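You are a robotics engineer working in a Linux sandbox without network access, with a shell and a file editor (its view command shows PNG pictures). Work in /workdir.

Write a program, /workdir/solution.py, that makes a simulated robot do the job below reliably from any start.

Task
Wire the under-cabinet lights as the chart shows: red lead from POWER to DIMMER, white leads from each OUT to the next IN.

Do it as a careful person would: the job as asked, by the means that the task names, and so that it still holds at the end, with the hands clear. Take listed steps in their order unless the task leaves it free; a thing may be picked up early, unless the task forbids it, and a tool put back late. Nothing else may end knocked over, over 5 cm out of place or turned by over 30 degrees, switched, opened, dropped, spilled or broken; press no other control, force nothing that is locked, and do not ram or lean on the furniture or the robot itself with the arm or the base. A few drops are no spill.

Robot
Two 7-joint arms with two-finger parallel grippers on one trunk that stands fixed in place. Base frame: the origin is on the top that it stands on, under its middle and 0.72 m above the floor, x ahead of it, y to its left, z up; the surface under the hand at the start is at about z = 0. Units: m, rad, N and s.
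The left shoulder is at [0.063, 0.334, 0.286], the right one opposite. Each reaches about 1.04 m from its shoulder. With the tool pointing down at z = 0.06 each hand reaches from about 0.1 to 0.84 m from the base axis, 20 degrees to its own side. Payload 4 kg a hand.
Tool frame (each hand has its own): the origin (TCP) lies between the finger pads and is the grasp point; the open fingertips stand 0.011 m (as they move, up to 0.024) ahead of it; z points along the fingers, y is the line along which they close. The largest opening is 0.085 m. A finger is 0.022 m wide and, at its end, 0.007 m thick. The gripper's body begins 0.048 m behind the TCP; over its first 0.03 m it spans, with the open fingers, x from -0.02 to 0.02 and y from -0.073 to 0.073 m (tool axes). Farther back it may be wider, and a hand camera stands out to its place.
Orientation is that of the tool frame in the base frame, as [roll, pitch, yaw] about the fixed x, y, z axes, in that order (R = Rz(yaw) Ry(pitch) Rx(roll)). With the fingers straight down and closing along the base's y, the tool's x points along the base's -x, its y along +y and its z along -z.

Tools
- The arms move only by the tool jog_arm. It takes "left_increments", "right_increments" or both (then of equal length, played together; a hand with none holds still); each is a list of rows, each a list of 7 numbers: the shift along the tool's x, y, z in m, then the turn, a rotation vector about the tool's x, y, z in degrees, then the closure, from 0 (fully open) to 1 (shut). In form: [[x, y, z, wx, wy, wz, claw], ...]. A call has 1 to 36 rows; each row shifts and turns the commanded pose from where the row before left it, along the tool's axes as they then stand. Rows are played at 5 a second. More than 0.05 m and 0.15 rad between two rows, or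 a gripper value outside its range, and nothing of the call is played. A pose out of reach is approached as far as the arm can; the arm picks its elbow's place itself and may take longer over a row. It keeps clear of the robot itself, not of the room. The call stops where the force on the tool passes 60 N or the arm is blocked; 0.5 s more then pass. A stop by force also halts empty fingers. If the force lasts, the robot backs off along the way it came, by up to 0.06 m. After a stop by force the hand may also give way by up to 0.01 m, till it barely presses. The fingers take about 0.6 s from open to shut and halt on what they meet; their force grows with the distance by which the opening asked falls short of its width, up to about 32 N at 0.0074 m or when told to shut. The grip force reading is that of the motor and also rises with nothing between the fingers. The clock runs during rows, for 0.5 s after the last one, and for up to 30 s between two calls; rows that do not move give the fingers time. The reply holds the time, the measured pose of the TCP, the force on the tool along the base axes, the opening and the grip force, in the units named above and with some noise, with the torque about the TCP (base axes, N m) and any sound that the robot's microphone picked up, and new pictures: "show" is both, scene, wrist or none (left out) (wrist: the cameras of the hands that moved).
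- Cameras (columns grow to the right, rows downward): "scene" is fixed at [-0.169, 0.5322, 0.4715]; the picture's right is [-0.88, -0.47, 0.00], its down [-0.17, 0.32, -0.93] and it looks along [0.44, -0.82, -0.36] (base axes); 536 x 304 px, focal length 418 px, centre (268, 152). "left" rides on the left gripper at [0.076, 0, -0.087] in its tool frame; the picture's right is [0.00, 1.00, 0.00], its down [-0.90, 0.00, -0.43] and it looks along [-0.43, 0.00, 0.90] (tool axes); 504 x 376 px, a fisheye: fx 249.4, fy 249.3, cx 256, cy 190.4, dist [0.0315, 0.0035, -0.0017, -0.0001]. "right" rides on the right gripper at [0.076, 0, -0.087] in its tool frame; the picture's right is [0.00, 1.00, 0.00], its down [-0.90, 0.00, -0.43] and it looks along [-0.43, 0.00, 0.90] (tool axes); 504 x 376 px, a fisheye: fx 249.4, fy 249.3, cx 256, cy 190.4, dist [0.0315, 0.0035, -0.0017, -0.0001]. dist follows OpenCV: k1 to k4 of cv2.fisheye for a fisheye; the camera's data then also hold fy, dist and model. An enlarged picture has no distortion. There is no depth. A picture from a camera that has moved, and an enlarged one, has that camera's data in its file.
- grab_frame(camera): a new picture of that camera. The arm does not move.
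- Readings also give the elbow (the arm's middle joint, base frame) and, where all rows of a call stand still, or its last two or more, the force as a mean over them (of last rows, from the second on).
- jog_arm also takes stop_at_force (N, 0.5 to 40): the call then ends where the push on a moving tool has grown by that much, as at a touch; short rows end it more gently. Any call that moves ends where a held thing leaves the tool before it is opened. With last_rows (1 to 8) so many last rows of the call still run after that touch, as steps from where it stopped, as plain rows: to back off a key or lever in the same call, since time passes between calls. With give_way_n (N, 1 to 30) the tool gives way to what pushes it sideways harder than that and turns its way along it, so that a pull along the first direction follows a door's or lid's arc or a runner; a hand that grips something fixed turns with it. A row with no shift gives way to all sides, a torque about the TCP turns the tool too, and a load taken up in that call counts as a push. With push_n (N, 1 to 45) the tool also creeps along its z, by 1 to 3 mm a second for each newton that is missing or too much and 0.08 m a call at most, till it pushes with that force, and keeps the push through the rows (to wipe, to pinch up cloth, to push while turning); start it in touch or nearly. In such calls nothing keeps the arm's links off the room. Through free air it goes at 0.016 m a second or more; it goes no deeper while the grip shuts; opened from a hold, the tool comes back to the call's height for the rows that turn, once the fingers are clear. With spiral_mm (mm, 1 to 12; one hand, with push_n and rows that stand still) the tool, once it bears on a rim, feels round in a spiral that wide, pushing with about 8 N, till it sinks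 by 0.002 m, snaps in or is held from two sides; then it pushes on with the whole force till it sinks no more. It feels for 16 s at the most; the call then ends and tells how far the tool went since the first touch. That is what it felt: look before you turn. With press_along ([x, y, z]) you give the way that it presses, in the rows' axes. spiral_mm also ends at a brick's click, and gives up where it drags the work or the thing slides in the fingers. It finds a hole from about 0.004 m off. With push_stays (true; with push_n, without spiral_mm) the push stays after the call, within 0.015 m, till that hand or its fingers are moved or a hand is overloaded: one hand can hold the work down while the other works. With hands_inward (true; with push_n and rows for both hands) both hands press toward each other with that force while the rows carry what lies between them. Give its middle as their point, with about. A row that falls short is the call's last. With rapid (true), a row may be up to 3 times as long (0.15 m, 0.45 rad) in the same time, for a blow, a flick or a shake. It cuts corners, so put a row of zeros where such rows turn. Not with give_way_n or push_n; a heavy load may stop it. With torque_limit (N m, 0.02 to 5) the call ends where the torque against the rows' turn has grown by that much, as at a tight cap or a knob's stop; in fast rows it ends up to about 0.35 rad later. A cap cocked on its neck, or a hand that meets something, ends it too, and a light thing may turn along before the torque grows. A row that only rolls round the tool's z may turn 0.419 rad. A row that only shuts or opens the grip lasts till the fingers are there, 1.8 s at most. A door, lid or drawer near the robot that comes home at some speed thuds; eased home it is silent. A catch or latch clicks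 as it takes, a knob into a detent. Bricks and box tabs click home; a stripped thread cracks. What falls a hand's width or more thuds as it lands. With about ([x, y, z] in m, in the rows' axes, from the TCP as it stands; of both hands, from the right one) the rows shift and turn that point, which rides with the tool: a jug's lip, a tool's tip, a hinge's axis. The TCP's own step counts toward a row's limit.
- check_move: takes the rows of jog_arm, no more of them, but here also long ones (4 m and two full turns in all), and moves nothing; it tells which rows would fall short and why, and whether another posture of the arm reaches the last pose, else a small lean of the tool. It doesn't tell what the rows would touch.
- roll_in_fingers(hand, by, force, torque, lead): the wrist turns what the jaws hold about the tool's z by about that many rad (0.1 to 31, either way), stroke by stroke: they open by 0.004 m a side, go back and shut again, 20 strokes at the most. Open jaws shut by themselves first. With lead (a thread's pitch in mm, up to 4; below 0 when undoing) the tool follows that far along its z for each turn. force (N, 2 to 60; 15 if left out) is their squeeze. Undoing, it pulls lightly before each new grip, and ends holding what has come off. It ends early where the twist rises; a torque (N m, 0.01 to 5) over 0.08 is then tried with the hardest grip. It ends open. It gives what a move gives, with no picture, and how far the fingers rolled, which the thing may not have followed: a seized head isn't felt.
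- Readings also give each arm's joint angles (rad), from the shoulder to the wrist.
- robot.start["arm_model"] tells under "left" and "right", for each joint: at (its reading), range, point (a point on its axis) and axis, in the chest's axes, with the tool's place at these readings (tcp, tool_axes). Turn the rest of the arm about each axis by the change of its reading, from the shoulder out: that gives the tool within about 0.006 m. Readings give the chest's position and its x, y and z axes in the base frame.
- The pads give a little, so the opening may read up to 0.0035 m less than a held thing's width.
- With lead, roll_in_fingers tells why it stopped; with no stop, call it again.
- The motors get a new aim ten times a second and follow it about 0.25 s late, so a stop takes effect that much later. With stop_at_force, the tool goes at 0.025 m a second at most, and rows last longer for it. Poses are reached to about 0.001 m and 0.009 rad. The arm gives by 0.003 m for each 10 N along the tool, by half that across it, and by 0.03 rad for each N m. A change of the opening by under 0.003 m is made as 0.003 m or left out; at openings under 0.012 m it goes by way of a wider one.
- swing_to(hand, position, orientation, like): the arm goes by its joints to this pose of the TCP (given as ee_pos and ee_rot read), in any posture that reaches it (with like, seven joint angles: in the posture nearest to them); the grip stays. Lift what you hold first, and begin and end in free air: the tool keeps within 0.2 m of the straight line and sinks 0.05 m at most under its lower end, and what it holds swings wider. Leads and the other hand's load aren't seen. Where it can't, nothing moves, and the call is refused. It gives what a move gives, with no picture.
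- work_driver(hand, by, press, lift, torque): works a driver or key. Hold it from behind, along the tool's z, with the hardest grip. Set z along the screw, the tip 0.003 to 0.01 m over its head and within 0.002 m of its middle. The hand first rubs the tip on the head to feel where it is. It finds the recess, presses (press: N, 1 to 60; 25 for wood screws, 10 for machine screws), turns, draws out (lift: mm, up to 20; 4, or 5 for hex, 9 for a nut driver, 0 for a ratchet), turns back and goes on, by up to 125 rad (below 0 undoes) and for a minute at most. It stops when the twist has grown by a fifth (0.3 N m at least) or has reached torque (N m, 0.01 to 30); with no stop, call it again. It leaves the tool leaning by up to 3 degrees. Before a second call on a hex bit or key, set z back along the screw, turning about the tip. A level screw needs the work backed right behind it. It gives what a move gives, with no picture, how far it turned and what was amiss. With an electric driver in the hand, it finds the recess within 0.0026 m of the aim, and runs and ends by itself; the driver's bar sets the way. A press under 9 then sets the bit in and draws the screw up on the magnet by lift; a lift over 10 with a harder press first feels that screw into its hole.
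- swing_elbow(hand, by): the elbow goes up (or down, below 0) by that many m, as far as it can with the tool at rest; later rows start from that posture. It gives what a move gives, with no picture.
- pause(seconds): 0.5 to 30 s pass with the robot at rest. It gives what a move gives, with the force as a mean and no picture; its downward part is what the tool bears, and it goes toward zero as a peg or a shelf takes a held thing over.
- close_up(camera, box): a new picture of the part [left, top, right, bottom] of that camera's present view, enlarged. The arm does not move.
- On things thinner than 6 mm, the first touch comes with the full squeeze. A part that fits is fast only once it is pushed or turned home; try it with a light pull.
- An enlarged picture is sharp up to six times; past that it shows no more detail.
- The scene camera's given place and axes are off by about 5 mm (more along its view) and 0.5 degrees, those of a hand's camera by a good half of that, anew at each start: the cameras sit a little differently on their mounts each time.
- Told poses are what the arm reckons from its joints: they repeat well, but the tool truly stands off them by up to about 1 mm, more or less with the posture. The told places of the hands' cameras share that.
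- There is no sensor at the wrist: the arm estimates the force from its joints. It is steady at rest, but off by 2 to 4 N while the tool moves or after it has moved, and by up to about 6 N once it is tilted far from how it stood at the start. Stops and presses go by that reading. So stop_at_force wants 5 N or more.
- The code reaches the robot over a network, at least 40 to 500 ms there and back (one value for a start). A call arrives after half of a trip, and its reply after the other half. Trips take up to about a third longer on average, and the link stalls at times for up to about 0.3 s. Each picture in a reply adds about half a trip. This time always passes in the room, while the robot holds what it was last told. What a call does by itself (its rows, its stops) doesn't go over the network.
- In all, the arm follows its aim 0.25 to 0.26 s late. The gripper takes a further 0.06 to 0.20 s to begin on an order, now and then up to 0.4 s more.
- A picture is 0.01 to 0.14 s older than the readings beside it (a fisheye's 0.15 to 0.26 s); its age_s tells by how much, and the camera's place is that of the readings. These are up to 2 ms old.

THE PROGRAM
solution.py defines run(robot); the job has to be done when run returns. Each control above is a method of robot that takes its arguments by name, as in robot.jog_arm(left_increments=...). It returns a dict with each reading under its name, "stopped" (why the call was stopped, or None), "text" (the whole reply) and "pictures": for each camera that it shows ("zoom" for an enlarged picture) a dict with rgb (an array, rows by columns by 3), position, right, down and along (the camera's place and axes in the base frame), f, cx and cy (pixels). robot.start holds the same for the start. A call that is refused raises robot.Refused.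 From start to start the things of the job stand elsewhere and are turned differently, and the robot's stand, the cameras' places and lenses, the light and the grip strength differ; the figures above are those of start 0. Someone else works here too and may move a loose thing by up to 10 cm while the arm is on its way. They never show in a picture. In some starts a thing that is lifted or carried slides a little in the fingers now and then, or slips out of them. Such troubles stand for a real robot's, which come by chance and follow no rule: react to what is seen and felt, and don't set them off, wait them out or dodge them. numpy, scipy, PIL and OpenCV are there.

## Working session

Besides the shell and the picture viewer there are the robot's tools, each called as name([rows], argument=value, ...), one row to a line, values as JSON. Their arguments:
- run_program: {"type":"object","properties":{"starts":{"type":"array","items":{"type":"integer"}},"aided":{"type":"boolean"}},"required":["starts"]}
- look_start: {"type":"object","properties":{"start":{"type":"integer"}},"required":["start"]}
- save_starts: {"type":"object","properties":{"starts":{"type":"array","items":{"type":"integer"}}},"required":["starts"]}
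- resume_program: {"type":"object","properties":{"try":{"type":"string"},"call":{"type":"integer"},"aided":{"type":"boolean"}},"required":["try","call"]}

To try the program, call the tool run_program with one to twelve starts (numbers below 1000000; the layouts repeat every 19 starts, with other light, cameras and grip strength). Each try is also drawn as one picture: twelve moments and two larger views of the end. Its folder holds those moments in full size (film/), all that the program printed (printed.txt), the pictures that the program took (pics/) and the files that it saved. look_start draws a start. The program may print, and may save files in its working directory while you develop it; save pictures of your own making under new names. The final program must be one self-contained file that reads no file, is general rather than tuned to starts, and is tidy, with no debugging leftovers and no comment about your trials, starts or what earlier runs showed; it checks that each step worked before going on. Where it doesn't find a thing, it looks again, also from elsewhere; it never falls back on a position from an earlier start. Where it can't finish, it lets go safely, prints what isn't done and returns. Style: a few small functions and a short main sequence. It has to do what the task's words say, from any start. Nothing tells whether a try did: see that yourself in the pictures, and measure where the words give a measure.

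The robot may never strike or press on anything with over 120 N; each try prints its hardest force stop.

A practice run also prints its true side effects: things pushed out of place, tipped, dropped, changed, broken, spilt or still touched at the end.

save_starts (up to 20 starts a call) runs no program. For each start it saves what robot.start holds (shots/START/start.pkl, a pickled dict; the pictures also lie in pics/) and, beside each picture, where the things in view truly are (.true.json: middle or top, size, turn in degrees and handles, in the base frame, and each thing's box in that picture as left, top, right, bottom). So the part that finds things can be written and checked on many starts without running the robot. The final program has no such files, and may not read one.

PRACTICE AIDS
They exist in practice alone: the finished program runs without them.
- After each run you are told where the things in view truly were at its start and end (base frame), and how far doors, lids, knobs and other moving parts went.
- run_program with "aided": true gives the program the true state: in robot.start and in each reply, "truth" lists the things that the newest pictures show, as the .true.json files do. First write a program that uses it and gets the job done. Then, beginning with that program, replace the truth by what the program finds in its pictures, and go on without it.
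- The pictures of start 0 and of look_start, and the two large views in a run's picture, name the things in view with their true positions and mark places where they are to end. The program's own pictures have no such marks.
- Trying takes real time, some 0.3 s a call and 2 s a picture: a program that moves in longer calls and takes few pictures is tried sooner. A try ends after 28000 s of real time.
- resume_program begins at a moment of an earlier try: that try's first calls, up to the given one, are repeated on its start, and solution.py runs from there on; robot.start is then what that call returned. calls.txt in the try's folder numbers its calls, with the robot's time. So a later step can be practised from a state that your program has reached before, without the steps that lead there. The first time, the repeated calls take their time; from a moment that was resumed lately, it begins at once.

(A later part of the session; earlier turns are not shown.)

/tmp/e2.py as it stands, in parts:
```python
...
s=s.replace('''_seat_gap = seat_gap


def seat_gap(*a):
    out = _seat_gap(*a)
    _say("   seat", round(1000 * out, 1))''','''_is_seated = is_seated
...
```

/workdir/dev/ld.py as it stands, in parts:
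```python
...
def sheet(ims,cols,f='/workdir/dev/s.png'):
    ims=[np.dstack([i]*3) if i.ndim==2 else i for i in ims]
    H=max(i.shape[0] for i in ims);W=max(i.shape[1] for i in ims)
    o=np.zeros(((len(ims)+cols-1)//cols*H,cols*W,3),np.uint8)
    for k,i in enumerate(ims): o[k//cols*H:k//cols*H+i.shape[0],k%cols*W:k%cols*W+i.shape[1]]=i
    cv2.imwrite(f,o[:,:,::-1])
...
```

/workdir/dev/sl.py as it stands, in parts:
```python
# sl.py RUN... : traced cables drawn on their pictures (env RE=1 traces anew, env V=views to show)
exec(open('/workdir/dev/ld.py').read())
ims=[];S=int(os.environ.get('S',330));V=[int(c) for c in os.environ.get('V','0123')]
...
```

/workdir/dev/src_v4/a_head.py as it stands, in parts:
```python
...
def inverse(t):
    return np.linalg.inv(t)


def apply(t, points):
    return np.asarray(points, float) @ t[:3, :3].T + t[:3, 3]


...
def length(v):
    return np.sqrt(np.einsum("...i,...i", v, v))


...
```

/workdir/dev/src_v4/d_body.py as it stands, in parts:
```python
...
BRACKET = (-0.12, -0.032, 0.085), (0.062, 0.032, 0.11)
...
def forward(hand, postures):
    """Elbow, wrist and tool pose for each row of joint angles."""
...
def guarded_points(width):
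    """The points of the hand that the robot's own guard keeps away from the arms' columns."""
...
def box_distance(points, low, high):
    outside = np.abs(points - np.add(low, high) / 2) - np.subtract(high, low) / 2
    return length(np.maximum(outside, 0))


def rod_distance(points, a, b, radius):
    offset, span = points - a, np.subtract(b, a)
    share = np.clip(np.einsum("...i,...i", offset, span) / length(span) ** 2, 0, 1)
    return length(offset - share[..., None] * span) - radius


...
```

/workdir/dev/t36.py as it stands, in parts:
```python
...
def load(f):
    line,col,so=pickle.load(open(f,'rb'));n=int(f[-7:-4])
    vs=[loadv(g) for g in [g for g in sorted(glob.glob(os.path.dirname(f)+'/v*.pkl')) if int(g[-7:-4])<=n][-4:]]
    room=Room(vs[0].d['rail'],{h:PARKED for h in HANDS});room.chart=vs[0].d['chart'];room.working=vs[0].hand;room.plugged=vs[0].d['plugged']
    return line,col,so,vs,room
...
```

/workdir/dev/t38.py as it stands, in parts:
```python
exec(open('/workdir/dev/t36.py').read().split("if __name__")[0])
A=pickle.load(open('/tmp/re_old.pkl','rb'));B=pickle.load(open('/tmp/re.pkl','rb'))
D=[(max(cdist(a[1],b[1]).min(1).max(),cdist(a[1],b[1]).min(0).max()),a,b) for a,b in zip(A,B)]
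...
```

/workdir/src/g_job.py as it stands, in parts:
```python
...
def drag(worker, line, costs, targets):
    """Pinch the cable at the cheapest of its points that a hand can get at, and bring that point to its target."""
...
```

View /workdir/dev/s.png

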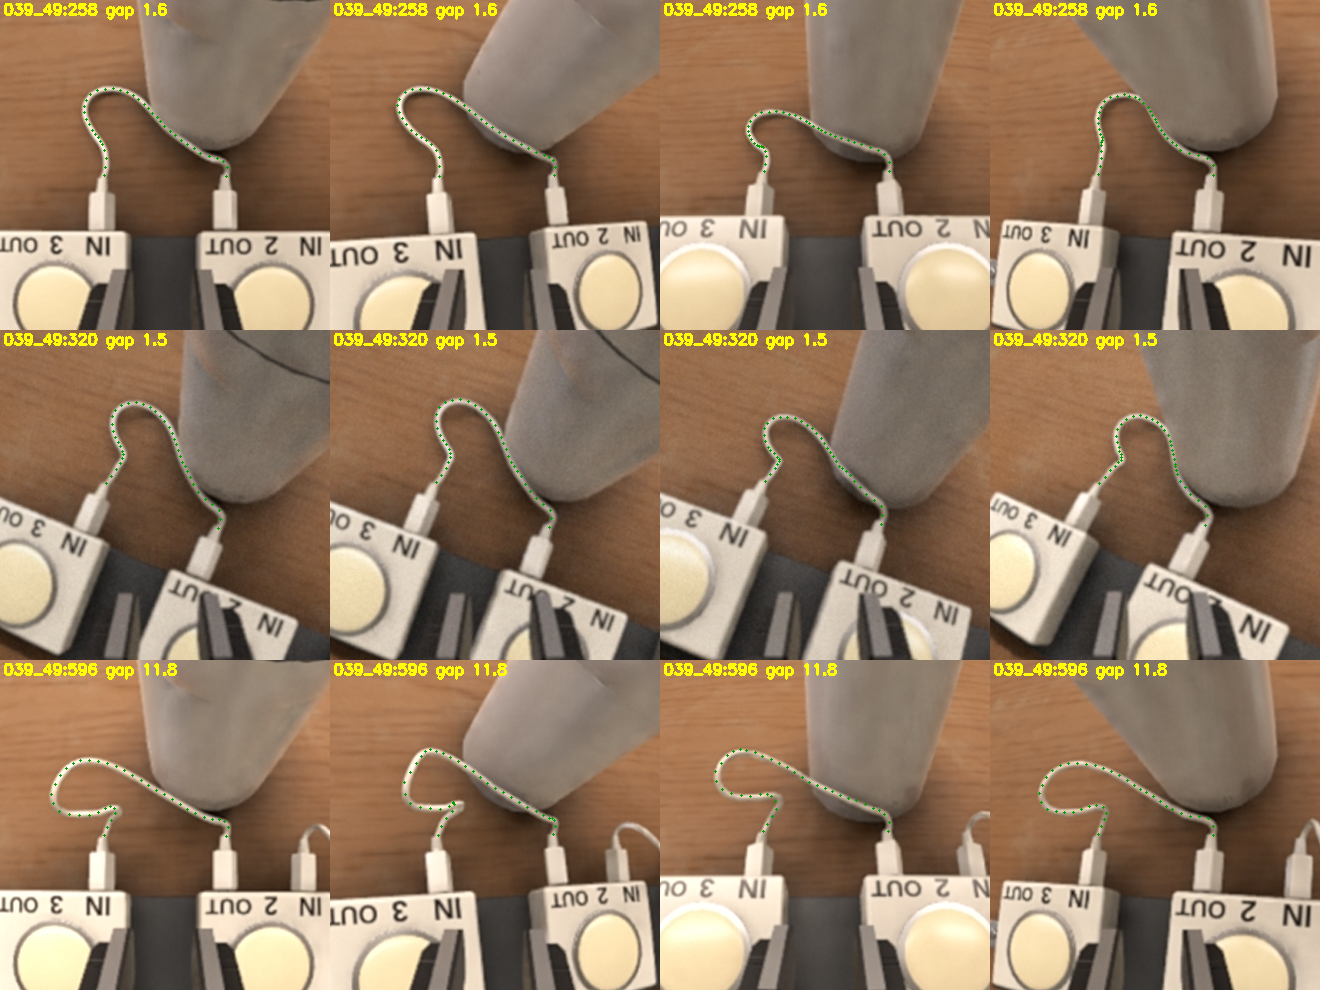

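```bash
cd /workdir && cat > dev/t39.py <<'EOF'
exec(open('/workdir/dev/t36.py').read().split("if __name__")[0])
for a in sys.argv[1:]:
    r,n=a.split(':');line,col,so,vs,room=load(f'/workdir/runs/{r}/line{n}.pkl')
    d=line-(0.0643,-0.3326,0);rr=np.hypot(d[:,0],d[:,1])
    k=np.flatnonzero(rr<rr.min()+0.006)
    print(a,vs[0].hand,' '.join(f"{rr[i]*1e3:.1f}@{np.degrees(np.arctan2(d[i,1],d[i,0])):.0f}z{d[i,2]*1e3:.0f}" for i in k))
EOF
python dev/t39.py 039_start49:{258,289,320,351,596,443}; for s in 97 116 113 132 38 39 51; do python dev/t39.py $(grep -h "^   line" runs/039_start$s/log.txt | grep -v POWER | awk -v s=$s '{for(i=1;i<=NF;i++) if($i=="gap" && $(i+1)<16) printf "039_start%s:%03d ",s,$2}') | cut -c1-170; done;  grep -n "" runs/039_start49/log.txt | awk -F: '$2 ~ /^(2[6-9][0-9]|3[0-3][0-9]) .*jog/' | cut -d: -f2- | sed 's/\[[-0-9., ]\{30,\}\] \[/[/' | cut -c1-200
```

```text
039_start49:258 right 48.0@-21z30 46.5@-27z28 44.8@-34z25 44.0@-41z23 43.2@-48z20 43.0@-54z17 43.7@-62z14 45.0@-69z12 46.9@-75z10
039_start49:289 right 47.0@-25z28 45.4@-31z25 44.4@-37z22 43.1@-44z20 42.9@-51z17 43.3@-58z14 44.4@-66z12 46.5@-72z10
039_start49:320 left 47.3@-21z31 45.6@-27z28 44.1@-33z24 43.3@-38z20 42.9@-46z18 42.8@-53z16 43.3@-61z13 44.7@-68z11 47.1@-74z9
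039_start49:351 right 58.3@10z33 58.2@6z37 57.2@1z38 56.2@-5z39 54.6@-11z39 53.7@-18z39 53.3@-24z40 53.9@-30z40 53.8@-37z40 54.0@-43z39 55.7@-49z39 57.8@-55z39
039_start49:596 right 58.3@12z32 58.3@7z37 58.5@-2z43 57.3@-8z44 55.8@-13z42 53.8@-19z41 52.8@-26z41 53.0@-32z41 53.9@-38z40 54.9@-44z40 56.8@-50z41
039_start49:443 left 58.4@96z25 55.8@91z25 55.1@85z26 56.1@79z25 58.8@73z25
039_start97:231 right 54.8@37z27 54.6@31z29 54.6@25z31 55.2@20z34 55.7@14z37 52.0@-60z18 50.0@-54z21 49.9@-48z24 50.6@-41z25 52.8@-35z25 55.1@-29z26
039_start97:262 right 57.9@-34z39 55.3@-31z35 55.5@-26z32 58.9@-23z28
039_start97:471 left 58.5@-33z40 55.6@-29z37 56.0@-25z33 58.9@-23z28
039_start116:231 right 56.5@41z27 55.3@35z27 55.2@29z28 55.3@23z30 55.6@17z32 56.4@11z33 57.1@5z34 55.5@-60z25 53.2@-55z27 51.9@-49z29 51.7@-42z30 52.6@-36z30 54.3@-30z28
039_start116:443 left 56.2@46z20 55.4@40z22 54.5@35z25 54.6@30z28 54.6@24z30 55.4@18z33 56.2@12z34 56.2@-61z27 53.4@-56z28 51.6@-49z29 51.2@-43z29 52.5@-36z29 54.2@-30z27
039_start116:468 left 60.2@46z25 61.5@-33z41 57.5@-32z37 55.6@-28z32 57.6@-24z29
039_start113:325 right 57.5@-27z14 54.5@-32z11 52.8@-37z8 51.5@-43z6 52.1@-49z5 52.6@-56z5 54.2@-62z4 55.8@-68z4
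039_start113:448 left 56.6@81z49 54.3@75z49 53.0@69z48 52.5@63z46 53.4@57z44 53.9@51z42 55.6@45z39 57.9@41z37
039_start132:260 right 58.2@-26z13 55.4@-31z10 53.8@-36z7 52.9@-42z5 52.2@-49z5 52.5@-55z3 53.4@-61z2 55.0@-67z1 58.0@-72z2
039_start132:355 left 56.7@85z37 53.8@79z37 52.2@73z37 51.4@67z35 51.8@61z33 52.9@54z32 54.9@48z31 57.1@43z29
039_start132:495 left 58.3@-27z14 56.2@-32z10 54.1@-36z7 52.8@-42z5 52.7@-48z3 53.1@-55z2 54.5@-61z1 55.6@-67z1 57.8@-73z1
039_start38:264 left 59.8@88z50 59.4@44z64 58.2@39z60 57.2@37z55 56.0@34z50 55.0@32z44 53.8@30z39 54.0@27z33 55.7@24z29 59.1@20z25
039_start38:290 left 58.6@27z40 55.7@25z34 55.8@23z29 59.1@20z25
039_start38:500 left 60.4@25z40 57.2@25z35 55.8@23z29 59.1@20z25
039_start38:517 left 56.8@-37z24 54.2@-42z21 53.0@-48z19 52.6@-54z16 52.5@-59z13 53.0@-65z11 54.6@-71z8 56.4@-75z5
039_start39:338 left 59.6@84z57 57.6@79z59 56.5@73z61 56.4@67z63 55.7@61z65 54.7@55z64 54.0@50z61 54.0@44z59 53.8@38z56 53.8@33z53 54.1@28z49 54.7@24z45 55.1@20z40 56.2@1
039_start51:374 left 56.9@63z33 54.3@58z35 52.5@53z38 52.3@46z39 53.1@40z41 55.0@34z41 57.8@29z39
267 t517 jog r 2 {} [0.0993, -0.457, 0.077] [1.0, 0.0, -0.6] 0.0221 
268 t518 jog r 2 {} [0.1009, -0.4405, 0.0508] [1.9, -0.1, -0.8] 0.0221 
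269 t520 jog r 6 {'stop_at_force': 10} [0.1015, -0.4241, 0.0287] [0.7, -1.5, 3.1] 0.0221 
270 t522 jog r 2 {} [0.1004, -0.423, 0.0287] [0.4, -0.2, 2.3] 0.0 
271 t523 jog r 2 {} [0.1013, -0.4233, 0.0287] [1.9, -0.8, 2.9] 0.0221 
272 t524 jog r 4 {} [0.0993, -0.4629, 0.086] [0.0, -0.8, 0.3] 0.0221 
281 t532 jog r 4 {} [0.1657, -0.4578, 0.1256] [-0.1, 0.8, -0.2] 0.0221 
284 t535 jog r 5 {} [0.2029, -0.4107, 0.1369] [0.6, 0.2, 0.0] 0.0221 
287 t538 jog r 5 {} [0.1539, -0.385, 0.167] [-0.1, 0.1, 0.4] 0.0221 
292 t551 jog r 2 {} [0.1034, -0.4553, 0.0771] [1.2, 1.1, -0.4] 0.0221 
293 t552 jog r 2 {} [0.1044, -0.4375, 0.0516] [0.9, -1.1, -0.2] 0.0221 
294 t554 jog r 6 {'stop_at_force': 10} [0.1037, -0.4229, 0.0283] [0.7, -3.6, 4.6] 0.0223 
295 t555 jog r 2 {} [0.1024, -0.4211, 0.0285] [-1.3, -1.2, 4.1] 0.0 
296 t558 jog r 2 {} [0.1022, -0.4211, 0.029] [0.8, -0.3, 0.0] 0.0221 
297 t559 jog r 4 {} [0.1028, -0.4607, 0.0849] [1.2, -0.9, -0.5] 0.0221 
312 t583 jog l 2 {} [0.2016, -0.3365, 0.147] [-0.6, 0.1, 1.0] 0.0221 
315 t587 jog l 3 {} [0.2303, -0.3298, 0.1187] [-0.6, -1.0, 1.3] 0.0221 
318 t590 jog l 4 {} [0.2029, -0.2861, 0.1243] [-0.9, -0.6, 0.2] 0.0221 
328 t617 jog r 2 {} [0.0934, -0.4539, 0.0773] [0.5, -0.1, -0.9] 0.0221 
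329 t618 jog r 2 {} [0.0964, -0.4371, 0.0506] [0.5, 0.7, -0.1] 0.0221 
330 t620 jog r 6 {'stop_at_force': 10} [0.0998, -0.4208, 0.0282] [1.7, 0.9, 0.8] 0.0221 
331 t621 jog r 2 {} [0.1005, -0.421, 0.028] [4.3, 0.5, 0.9] 0.0024 
332 t625 jog r 10 {'stop_at_force': 8} [0.1442, -0.4043, 0.0619] [0.9, 0.0, 0.6] 0.0019 
333 t626 jog r 2 {} [0.1441, -0.4045, 0.062] [1.4, 0.1, 0.5] 0.0223 
334 t630 jog r 7 {'stop_at_force': 8} [0.1311, -0.4338, 0.103] [0.5, -0.1, -0.6] 0.0223 
```

```bash
cd /workdir && cat > dev/t40.py <<'EOF'
exec(open('/workdir/dev/ld.py').read())
RE={r[0]:r[1] for r in pickle.load(open('/tmp/re.pkl','rb'))}
L=[]
for f in sorted(glob.glob('/workdir/runs/03[4589]*/line*.pkl')+glob.glob('/workdir/runs/04*/line*.pkl')):
    line,col,so=pickle.load(open(f,'rb'))
    if len(so)<2 or '034_start40' in f: continue
    L.append((f,RE.get(f,line),col,tuple(so)))
last={(os.path.dirname(f),so):f for f,l,c,so in L}
o=[]
for f,line,col,so in L:
    if col=='red': continue
    d=rod_distance(line,(0.0643,-0.3326,0.052),(0.0643,-0.3326,0.3),0);k=d.argmin();e=line[k]-(0.0643,-0.3326,0)
    if d.min()<0.062:o.append((round(d.min()*1e3,1),f.split('start')[1][:-4].replace('/line',':'),f"@{np.degrees(np.arctan2(e[1],e[0])):.0f}z{e[2]*1e3:.0f}"+'F'*(f in last.values())))
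print(*[f"{a} {b} {c};" for a,b,c in sorted(o)])
import matplotlib;matplotlib.use('Agg');import matplotlib.pyplot as P
fig,ax=P.subplots(1,3,figsize=(15,5.5))
for f,line,col,so in L:
    fin=f in last.values()
    if col=='red':
        ax[1].plot(length(line[:,:2])*1e3,line[:,2]*1e3,'g' if fin else 'r',lw=.6);ax[2].plot(line[:,0]*1e3,line[:,1]*1e3,'g' if fin else 'r',lw=.6)
    else: ax[0].plot(length(line[:,:2]-(0.0643,-0.3326))*1e3,line[:,2]*1e3,'g' if fin else 'r',lw=.6)
ax[0].axis([30,80,0,80]);ax[1].axis([10,90,0,90]);ax[2].axis([0,110,-60,60])
for a in ax:a.grid()
P.tight_layout();P.savefig('/workdir/dev/s.png',dpi=90)
EOF
python dev/t40.py
```

```text
51.7 49:320 @-27z28; 52.4 49:258 @-34z25; 52.6 49:289 @-25z28; 52.8 113:448 @63z46; 53.8 39:338 @38z56; 53.8 51:374 @46z39; 54.0 49:596 @-26z41F; 54.1 56:526 @66z42; 54.2 132:355 @67z35; 54.5 32:424 @59z35; 54.7 49:351 @-24z40; 55.3 19:257 @34z44; 55.4 38:264 @30z39; 55.4 59:240 @-48z27F; 56.1 116:443 @-43z29; 56.2 116:231 @-42z30; 56.3 59:220 @-48z25; 56.9 19:284 @25z35; 57.4 97:231 @-48z24; 57.6 19:485 @26z34; 57.6 78:070 @-41z28F; 57.6 97:471 @-29z37F; 57.7 97:262 @-31z35; 58.4 38:290 @25z34; 58.4 94:371 @75z21; 59.0 116:468 @-28z32F; 59.7 38:500 @25z35F; 60.0 19:513 @25z34F; 60.9 75:543 @2z6F; 61.0 49:443 @85z26;Traceback (most recent call last):
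  File "/workdir/dev/t40.py", line 15, in <module>
    import matplotlib;matplotlib.use('Agg');import matplotlib.pyplot as P
    ^^^^^^^^^^^^^^^^^
ModuleNotFoundError: No module named 'matplotlib'
```

```bash
cd /workdir && python - <<'EOF'
s=open('dev/t40.py').read().split('import matplotlib')[0]+'''
ims=[np.full((500,500,3),255,np.uint8) for _ in range(3)]
def pl(i,x,y,c): cv2.polylines(ims[i],[np.column_stack([x*5000,500-y*5000]).astype(np.int32)],False,c,1,cv2.LINE_AA)
for i in range(3):
    for g in np.arange(0,0.1,0.01): pl(i,np.array([g,g]),np.array([0,0.1]),(220,220,220));pl(i,np.array([0,0.1]),np.array([g,g]),(220,220,220))
for f,line,col,so in L:
    c=(0,150,0) if f in last.values() else (255,0,0)
    if col=='red': pl(1,length(line[:,:2]),line[:,2],c);pl(2,line[:,0],line[:,1]+0.04,c)
    else: pl(0,length(line[:,:2]-(0.0643,-0.3326)),line[:,2],c)
sheet(ims,3)
'''
open('dev/t40.py','w').write(s)
EOF
python dev/t40.py >/dev/null
```

```text
(no output)
```

View /workdir/dev/s.png

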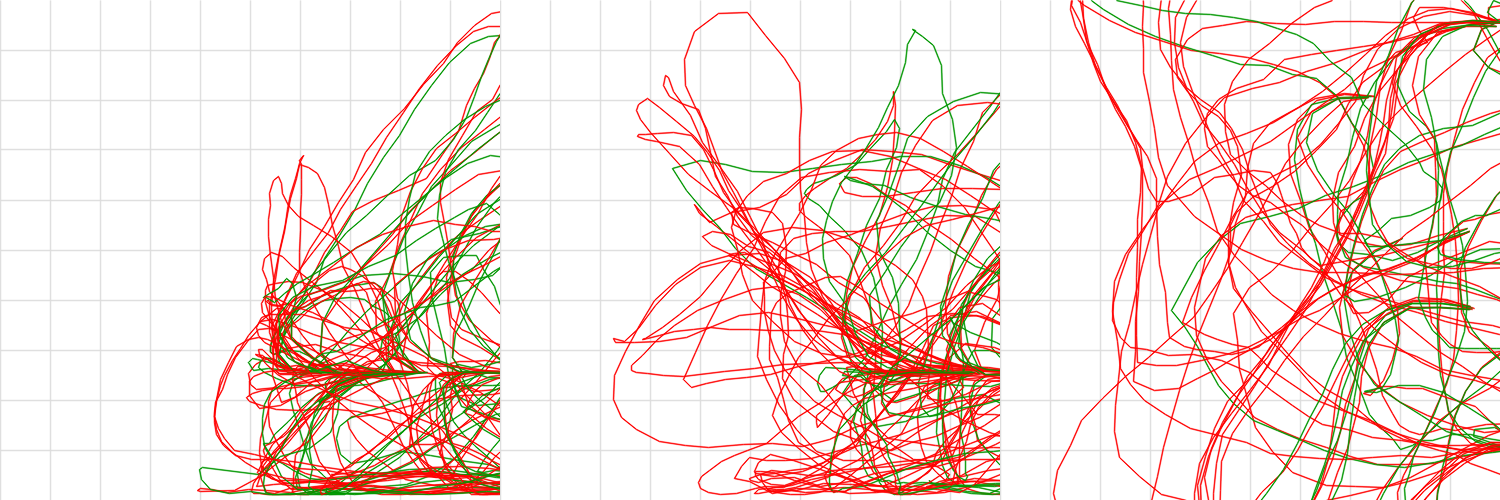

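```bash
cd /workdir && cat > dev/t41.py <<'EOF'
# replay the choice of pinch for each fold
exec(open('/workdir/dev/t36.py').read().split("if __name__")[0])
import re
for d in sorted(glob.glob('/workdir/runs/'+sys.argv[1]+'*')):
    T=open(d+'/log.txt').read()
    for m in re.finditer(r'   line (\d+) (?:(?!   line).)*?>> drag(.*?)(<< drag|!! drag)',T,re.S):
        line,col,so,vs,room=load(f'{d}/line{int(m[1]):03d}.pkl')
        J=re.findall(r"jog (\w) \d+ (\{.*?\}) (\[.*?\]) (\[.*?\]) (\[.*?\]) ([\d.]+)",m[2])
        i=[k for k,j in enumerate(J) if float(j[5])<0.012][0];h={'l':'left','r':'right'}[J[i][0]]
        tool=forward(h,np.array(eval(J[i-1][3])))[2][0];tool[:3,3]=eval(J[i-1][2])
        loc=apply(inverse(tool),line);k=length(loc-(0,0,0.016)).argmin()
        print(d[-9:],m[1],m[3][:2],'w',J[i][5],'F',J[i-1][4],'k',k,'z',(line[k-2:k+3:2,2]*1e3).round(),'tilt',tool[2,:2].round(2),'loc',*[f"({a:.0f},{b:.0f},{c:.0f})" for a,b,c in loc[k-2:k+3:2]*1e3])
EOF
python dev/t41.py 039
```

```text
_start113 137 << w 0.0024 F [-0.2, -0.3, 1.7] k 7 z [22. 17. 10.] tilt [-0.34  0.01] loc (8,0,11) (-0,-0,19) (-7,-2,29)
_start113 165 << w 0.0024 F [0.8, -0.8, 1.8] k 8 z [33. 25. 18.] tilt [-0.35  0.  ] loc (2,-0,5) (-3,-0,16) (-9,-2,26)
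_start113 214 << w 0.0024 F [1.3, 0.1, 2.3] k 30 z [ 4.  8. 13.] tilt [ 0.34 -0.  ] loc (5,-1,27) (-3,3,20) (-10,9,12)
_start113 325 << w 0.0024 F [1.2, 1.4, 1.3] k 26 z [ 9. 13. 15.] tilt [-0.34 -0.34] loc (-5,1,28) (5,-1,21) (15,-5,15)
_start113 448 << w 0.0024 F [1.5, -1.7, 0.7] k 18 z [14. 23. 32.] tilt [-0.33 -0.33] loc (15,3,19) (5,-0,14) (-5,0,7)
_start116 443 << w 0.0021 F [2.2, 1.6, 0.8] k 22 z [42. 41. 38.] tilt [-0.    0.56] loc (-5,-3,8) (3,3,14) (8,11,22)
_start132 137 << w 0.0024 F [0.4, 1.9, -0.6] k 23 z [6. 5. 2.] tilt [-0.34  0.  ] loc (-11,-2,27) (-0,0,23) (11,-3,22)
_start132 355 << w 0.002 F [1.5, 1.5, 2.3] k 19 z [21. 29. 34.] tilt [-0.34 -0.34] loc (10,4,13) (-0,0,9) (-12,1,8)
9_start38 141 << w 0.0023 F [3.0, 0.4, 1.7] k 23 z [54. 54. 50.] tilt [-0.35  0.  ] loc (-10,-2,21) (0,-0,17) (12,-1,17)
9_start38 264 << w 0.0023 F [-2.4, 2.0, -0.8] k 15 z [15. 24. 33.] tilt [0.56 0.33] loc (-10,-6,23) (-0,-0,20) (11,0,16)
9_start39 126 << w 0.002 F [-1.4, -0.7, 0.1] k 24 z [5. 7. 9.] tilt [-0.34 -0.  ] loc (-6,-1,25) (5,-1,19) (13,-8,14)
9_start39 338 << w 0.0023 F [-0.4, 0.1, -0.8] k 19 z [40. 49. 55.] tilt [-0.3  -0.73] loc (11,4,27) (1,0,20) (-10,1,16)
9_start42 140 !! w 0.0 F [-2.3, -1.2, 2.3] k 13 z [57. 66. 74.] tilt [-0.53 -0.53] loc (12,-0,28) (0,-1,25) (-11,-1,21)
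9_start42 169 !! w 0.0 F [-1.3, 0.5, 0.9] k 30 z [50. 41. 33.] tilt [-0.56 -0.32] loc (-17,1,22) (-5,0,25) (6,-1,29)
9_start42 200 !! w 0.0 F [-2.9, 1.5, 2.0] k 13 z [58. 66. 73.] tilt [-0.53 -0.53] loc (11,-1,28) (-0,0,25) (-12,1,24)
9_start42 456 << w 0.0025 F [-1.0, 0.7, 2.5] k 27 z [67. 56. 46.] tilt [-0.75 -0.  ] loc (-12,1,17) (0,0,19) (11,-3,23)
9_start49 135 << w 0.0029 F [-0.1, 0.0, 1.1] k 17 z [30. 38. 46.] tilt [-0.34  0.  ] loc (11,-3,21) (-0,-1,17) (-10,3,12)
9_start49 258 !! w 0.0 F [0.7, -1.5, 3.1] k 31 z [ 6. 10. 18.] tilt [ 0.56 -0.  ] loc (-9,-9,22) (-0,-0,22) (9,7,19)
9_start49 289 !! w 0.0 F [0.7, -3.6, 4.6] k 31 z [ 4.  8. 15.] tilt [ 0.57 -0.01] loc (-7,-8,24) (1,0,25) (10,8,24)
9_start49 320 << w 0.0024 F [1.7, 0.9, 0.8] k 31 z [ 3.  8. 15.] tilt [0.56 0.  ] loc (-11,-5,23) (-0,-0,24) (10,5,23)
9_start49 443 << w 0.0017 F [-0.3, 0.6, -0.6] k 19 z [ 7. 12. 17.] tilt [-0.35 -0.01] loc (12,2,18) (0,1,16) (-11,3,16)
9_start51 140 << w 0.002 F [-0.5, 0.2, 0.3] k 31 z [42. 36. 32.] tilt [-0.35 -0.  ] loc (-10,-6,8) (0,-0,11) (12,3,12)
9_start51 165 << w 0.0024 F [0.1, 0.1, -0.4] k 22 z [36. 45. 52.] tilt [-0.34  0.01] loc (-7,-4,26) (-3,-2,15) (2,2,5)
9_start51 374 << w 0.0024 F [-1.4, 0.5, 0.1] k 19 z [14. 20. 29.] tilt [-0.34 -0.34] loc (11,-1,24) (-1,-0,20) (-11,2,14)
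9_start97 231 << w 0.0023 F [-1.5, 0.4, 0.6] k 23 z [38. 35. 31.] tilt [-0.   -0.56] loc (13,-3,18) (1,1,20) (-9,-1,26)
```

```bash
cd /workdir && grep -n "" runs/039_start42/log.txt | awk -F: '$2 ~ /^(14[1-9]|15[0-2]|17[0-9]|18[0-3]) .*jog/' | cut -d: -f2- | cut -c1-330;  S=330 C=4 python dev/sl.py 039_start42:140 039_start42:4[5-9]?; grep -n "" runs/039_start113/log.txt | grep -B3 -A14 "press.* 3\.6" | sed 's/\[[-0-9., ]\{30,\}\] \[/[/' | cut -c1-220 | grep -v swing;  grep -B6 -A14 "press.*:3[5-9]" runs/039_start116/log.txt | sed 's/\[[-0-9., ]\{30,\}\] \[/[/' | cut -c1-220 | grep "press\|plug_in"
```

```text
147 t293 jog r 2 {} [0.0627, 0.0838, 0.1181] [1.29, 1.02, -0.05, 1.19, -0.3, 1.72, 0.4] [-3.1, -0.7, 2.0] 0.0221 
148 t294 jog r 2 {} [0.048, 0.0663, 0.0996] [1.3, 1.0, -0.06, 1.29, -0.31, 1.62, 0.41] [-2.1, -1.1, 2.0] 0.0221 
149 t296 jog r 7 {'stop_at_force': 10} [0.0365, 0.0513, 0.0816] [1.32, 1.0, -0.04, 1.37, -0.32, 1.55, 0.44] [-2.3, -1.2, 2.3] 0.0221 
150 t297 jog r 2 {} [0.0364, 0.0514, 0.0817] [1.33, 1.0, -0.04, 1.37, -0.32, 1.55, 0.43] [-2.3, -1.3, 2.4] 0.0 
151 t299 jog r 2 {} [0.0364, 0.0514, 0.0817] [1.33, 1.0, -0.04, 1.37, -0.32, 1.55, 0.43] [-2.2, -1.4, 2.2] 0.0221 
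152 t300 jog r 4 {} [0.0703, 0.092, 0.1285] [1.3, 1.02, -0.04, 1.13, -0.3, 1.77, 0.39] [-0.1, -0.5, 1.1] 0.0221 
174 t342 jog r 2 {} [0.1103, -0.0163, 0.0981] [0.83, 0.61, 0.02, 2.16, -0.81, 0.92, 0.13] [-1.8, 2.1, 1.5] 0.0221 
175 t342 jog r 2 {} [0.0909, -0.0107, 0.0752] [0.85, 0.67, -0.02, 2.2, -0.89, 0.83, 0.18] [-0.6, -0.5, 1.8] 0.0221 
176 t344 jog r 6 {'stop_at_force': 10} [0.077, -0.0076, 0.0575] [0.86, 0.72, -0.06, 2.22, -0.96, 0.76, 0.23] [-1.3, 0.5, 0.9] 0.0221 
177 t346 jog r 2 {} [0.0771, -0.0076, 0.0574] [0.87, 0.72, -0.06, 2.22, -0.95, 0.76, 0.22] [-0.9, -0.1, 1.5] 0.0 
178 t347 jog r 2 {} [0.0771, -0.0076, 0.0574] [0.87, 0.72, -0.06, 2.22, -0.95, 0.76, 0.22] [-1.1, 0.2, 1.3] 0.0221 
179 t348 jog r 4 {} [0.1203, -0.0192, 0.1122] [0.81, 0.58, 0.02, 2.14, -0.77, 0.96, 0.09] [-0.7, 0.2, 1.6] 0.0221 
825:531 t1010 jog l 4 {'stop_at_force': 10} [0.1192, -0.0837, 0.047] [1.6, -0.3, 2.3] 0.0133 
826:532 t1011 jog l 1 {} [0.1207, -0.0827, 0.0463] [0.5, 0.8, 1.9] 0.0133 
827:   press from [-12.7   0.5  -0.1   5.8   4.    4.9]
828:   press 541 -4.2:0 -2.5:3 -1.5:6 -0.3:8 0.5:11 1.3:15 1.6:18 3.6:19 3.6:-0 pitch [4, 3, 6, 9, 8, 7, 8, 5, 0] end [ 3.6 -0.8  0.3 -1.   0.  -0.9] [ 0.5 -3.   3.4]
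829:<< plug_in None cpu 0.0
830:>> let_go left
831:542 t1025 jog l 2 {} [0.1364, -0.0808, 0.0458] [0.5, -0.8, 1.4] 0.022 
832:543 t1026 jog l 4 {} [0.1182, -0.0834, 0.1132] [2.3, -0.2, 0.2] 0.022 
833:<< let_go None cpu 0.0
834:>> press_again [2.4 left DIMMER OUT side-1 lean-15 roll0 gap0.004 plug(u0.0408 v-0.2699 z0.0065 h-111 p-0)]
836:545 t1028 jog l 2 {} [0.1456, -0.0802, 0.1055] [-0.6, -1.1, 0.9] 0.022 
837:546 t1030 jog l 3 {} [0.12, -0.083, 0.0656] [1.7, -0.7, 2.1] 0.022 
838:547 t1032 jog l 5 {'stop_at_force': 10} [0.124, -0.0824, 0.0465] [1.0, 0.2, 2.6] 0.022 
839:548 t1033 jog l 1 {} [0.124, -0.0826, 0.0457] [1.4, 0.2, 3.0] 0.022 
840:549 t1034 jog l 2 {} [0.1247, -0.0835, 0.0458] [2.7, -1.2, 2.9] 0.0133 
841:   press from [-3.8 -0.9 -0.1  0.6 -0.2 -0.9]
842:   press 553 -3.9:11 -2.1:12* -1.9:14* -2.0:-2* pitch [11, 6, -1, -5] end [-2.  -0.7 -0.2 -7.3 -5.2 -1.1] [ 2.1 -2.5  2. ]
>> plug_in [2.7 right 2 OUT side1 lean5 roll28 gap0.004 plug(u0.0727 v0.1735 z0.0063 h-7 p-0)]
   press from [-13.5  -0.3   0.4  -3.5  -1.1  -3.6]
   press 267 -5.7:7 -4.9:12 -4.4:22 -4.0:28 -3.1:35 -0.3:38 -0.3:4 pitch [6, 6, 3, 0, 7, 0, 7] end [-0.3 -0.7 -1.1  3.3  7.1  2.7] [-3.8  1.  -2.2]
<< plug_in None cpu 0.0
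>> press_again [2.7 right 2 OUT side1 lean5 roll28 gap0.004 plug(u0.0727 v0.1735 z0.0063 h-7 p-0)]
   press from [-4.2 -0.5  0.4  4.1  3.5 -2.2]
   press 278 -2.1:25* -2.0:28* -2.1:4* pitch [18, 11, 4] end [-2.1 -0.6  0.4  2.2  4.   1.1] [-4.1  1.4  4.3]
```

View /workdir/dev/s.png

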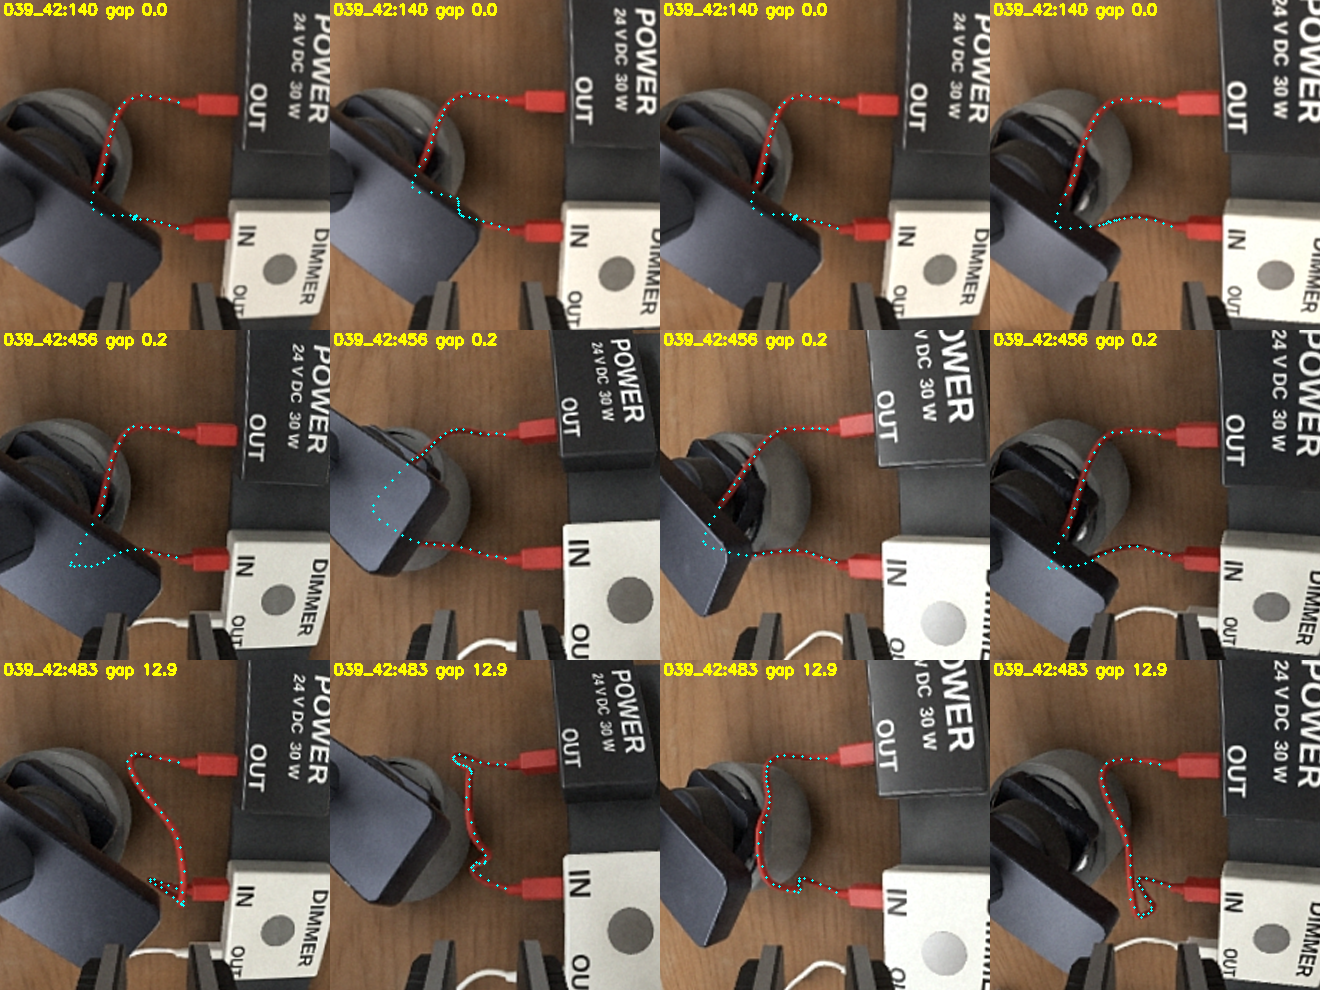

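```bash
cd /workdir && cat > dev/t42.py <<'EOF'
# distance of guarded points to the trunk in all logged poses
exec(open('/workdir/dev/ld.py').read())
import re
o=[]
for d in sorted(glob.glob('/workdir/runs/03[3-9]*')+glob.glob('/workdir/runs/04*')):
    for j in re.findall(r"(\d+) t\d+ jog (\w) \d+ (\{.*?\}) (\[.*?\]) (\[.*?\]) (\[.*?\]) ([\d.]+)(.*)",open(d+'/log.txt').read()):
        h={'l':'left','r':'right'}[j[1]];p=np.array(eval(j[3]))
        if length(p)>0.16: continue
        tool=forward(h,np.array(eval(j[4])))[2][0];tool[:3,3]=p
        g=apply(tool,guarded_points(float(j[6])));a=rod_distance(g,(0,0,0),(0,0,0.035),0);b=box_distance(g,*BRACKET)
        o.append((round(a.min()*1e3,1),round(b.min()*1e3,1),d.split('/')[-1].replace('start','')+':'+j[0],(g[a.argmin()]*1e3).round().astype(int).tolist(),int(a.argmin())%8,j[7][:30]))
for x in sorted(o)[:45]: print(*x)
print(sorted(x[1] for x in o)[:10])
EOF
python dev/t42.py
```

```text
53.4 15.4 039_42:462 [46, -3, 62] 0  
54.6 18.2 034_32:225 [18, 51, 13] 0  
54.9 21.8 039_42:461 [47, 6, 63] 0  
55.2 14.8 033_37:199 [51, 6, 56] 0  
55.4 12.8 033_37:677 [51, -7, 56] 0  
55.7 15.0 033_37:198 [51, -5, 56] 0  
55.9 15.0 033_37:678 [53, 3, 52] 0  
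56.0 11.7 033_37:653 [52, -3, 56] 0  
56.1 9.3 033_37:799 [49, -3, 61] 3  
56.3 17.8 033_37:289 [52, 8, 56] 0  
56.5 16.1 039_132:146 [28, -49, 12] 0  
56.6 18.3 034_32:226 [29, 49, 12] 0  
56.8 19.8 033_37:245 [53, 11, 54] 0  
57.0 16.1 033_37:288 [50, -1, 62] 0  
57.1 18.5 033_37:244 [51, 2, 60] 0  
57.5 19.4 033_37:267 [53, 12, 54] 0  
57.5 19.5 033_37:705 [52, 21, 47] 3  
57.6 22.4 039_49:146 [20, 54, 38] 0  
57.7 13.3 033_37:654 [54, 8, 55] 0  
57.7 17.7 033_37:223 [53, 7, 55] 0  
57.7 21.9 039_38:150 [20, -51, 54] 0  
57.8 17.5 039_38:149 [29, -46, 55] 0  
57.9 10.9 033_37:776 [51, -8, 62] 0  
58.0 10.1 039_42:150 [25, 34, 75] 0  
58.0 11.5 033_37:728 [48, 20, 60] 0  
58.0 12.8 033_37:800 [53, 7, 57] 3  
58.3 9.1 039_42:205 [33, 32, 71] 0  
58.3 18.1 033_37:312 [53, 5, 59] 0  
58.4 13.6 033_37:777 [54, 2, 57] 0  
58.4 17.7 033_37:753 [53, 6, 58] 0  
58.5 20.0 033_37:631 [54, 6, 56] 0  
58.6 23.4 033_20:438 [59, 0, 20] 0  
58.7 15.5 033_37:311 [50, -4, 65] 0  
59.0 17.5 033_37:222 [53, -3, 60] 0  
59.0 17.5 034_56:157 [56, 20, 34] 0  
59.3 16.6 039_132:147 [37, -46, 12] 0  
59.3 18.9 039_49:145 [12, 58, 38] 0  
59.3 20.1 033_37:266 [54, 4, 60] 0  
59.4 17.0 033_37:752 [53, -4, 62] 0  
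59.4 21.3 039_42:177 [58, -2, 48] 0  
59.5 24.5 033_30:124 [18, 57, 32] 0  
59.9 20.3 039_42:178 [57, 8, 52] 0  
59.9 20.4 034_56:156 [59, 10, 34] 0  
59.9 21.5 033_37:704 [51, 30, 42] 3  
60.1 20.5 039_42:176 [57, 8, 52] 0  
[np.float64(2.6), np.float64(3.9), np.float64(4.0), np.float64(4.9), np.float64(5.0), np.float64(5.5), np.float64(6.6), np.float64(6.7), np.float64(7.1), np.float64(7.7)]
```

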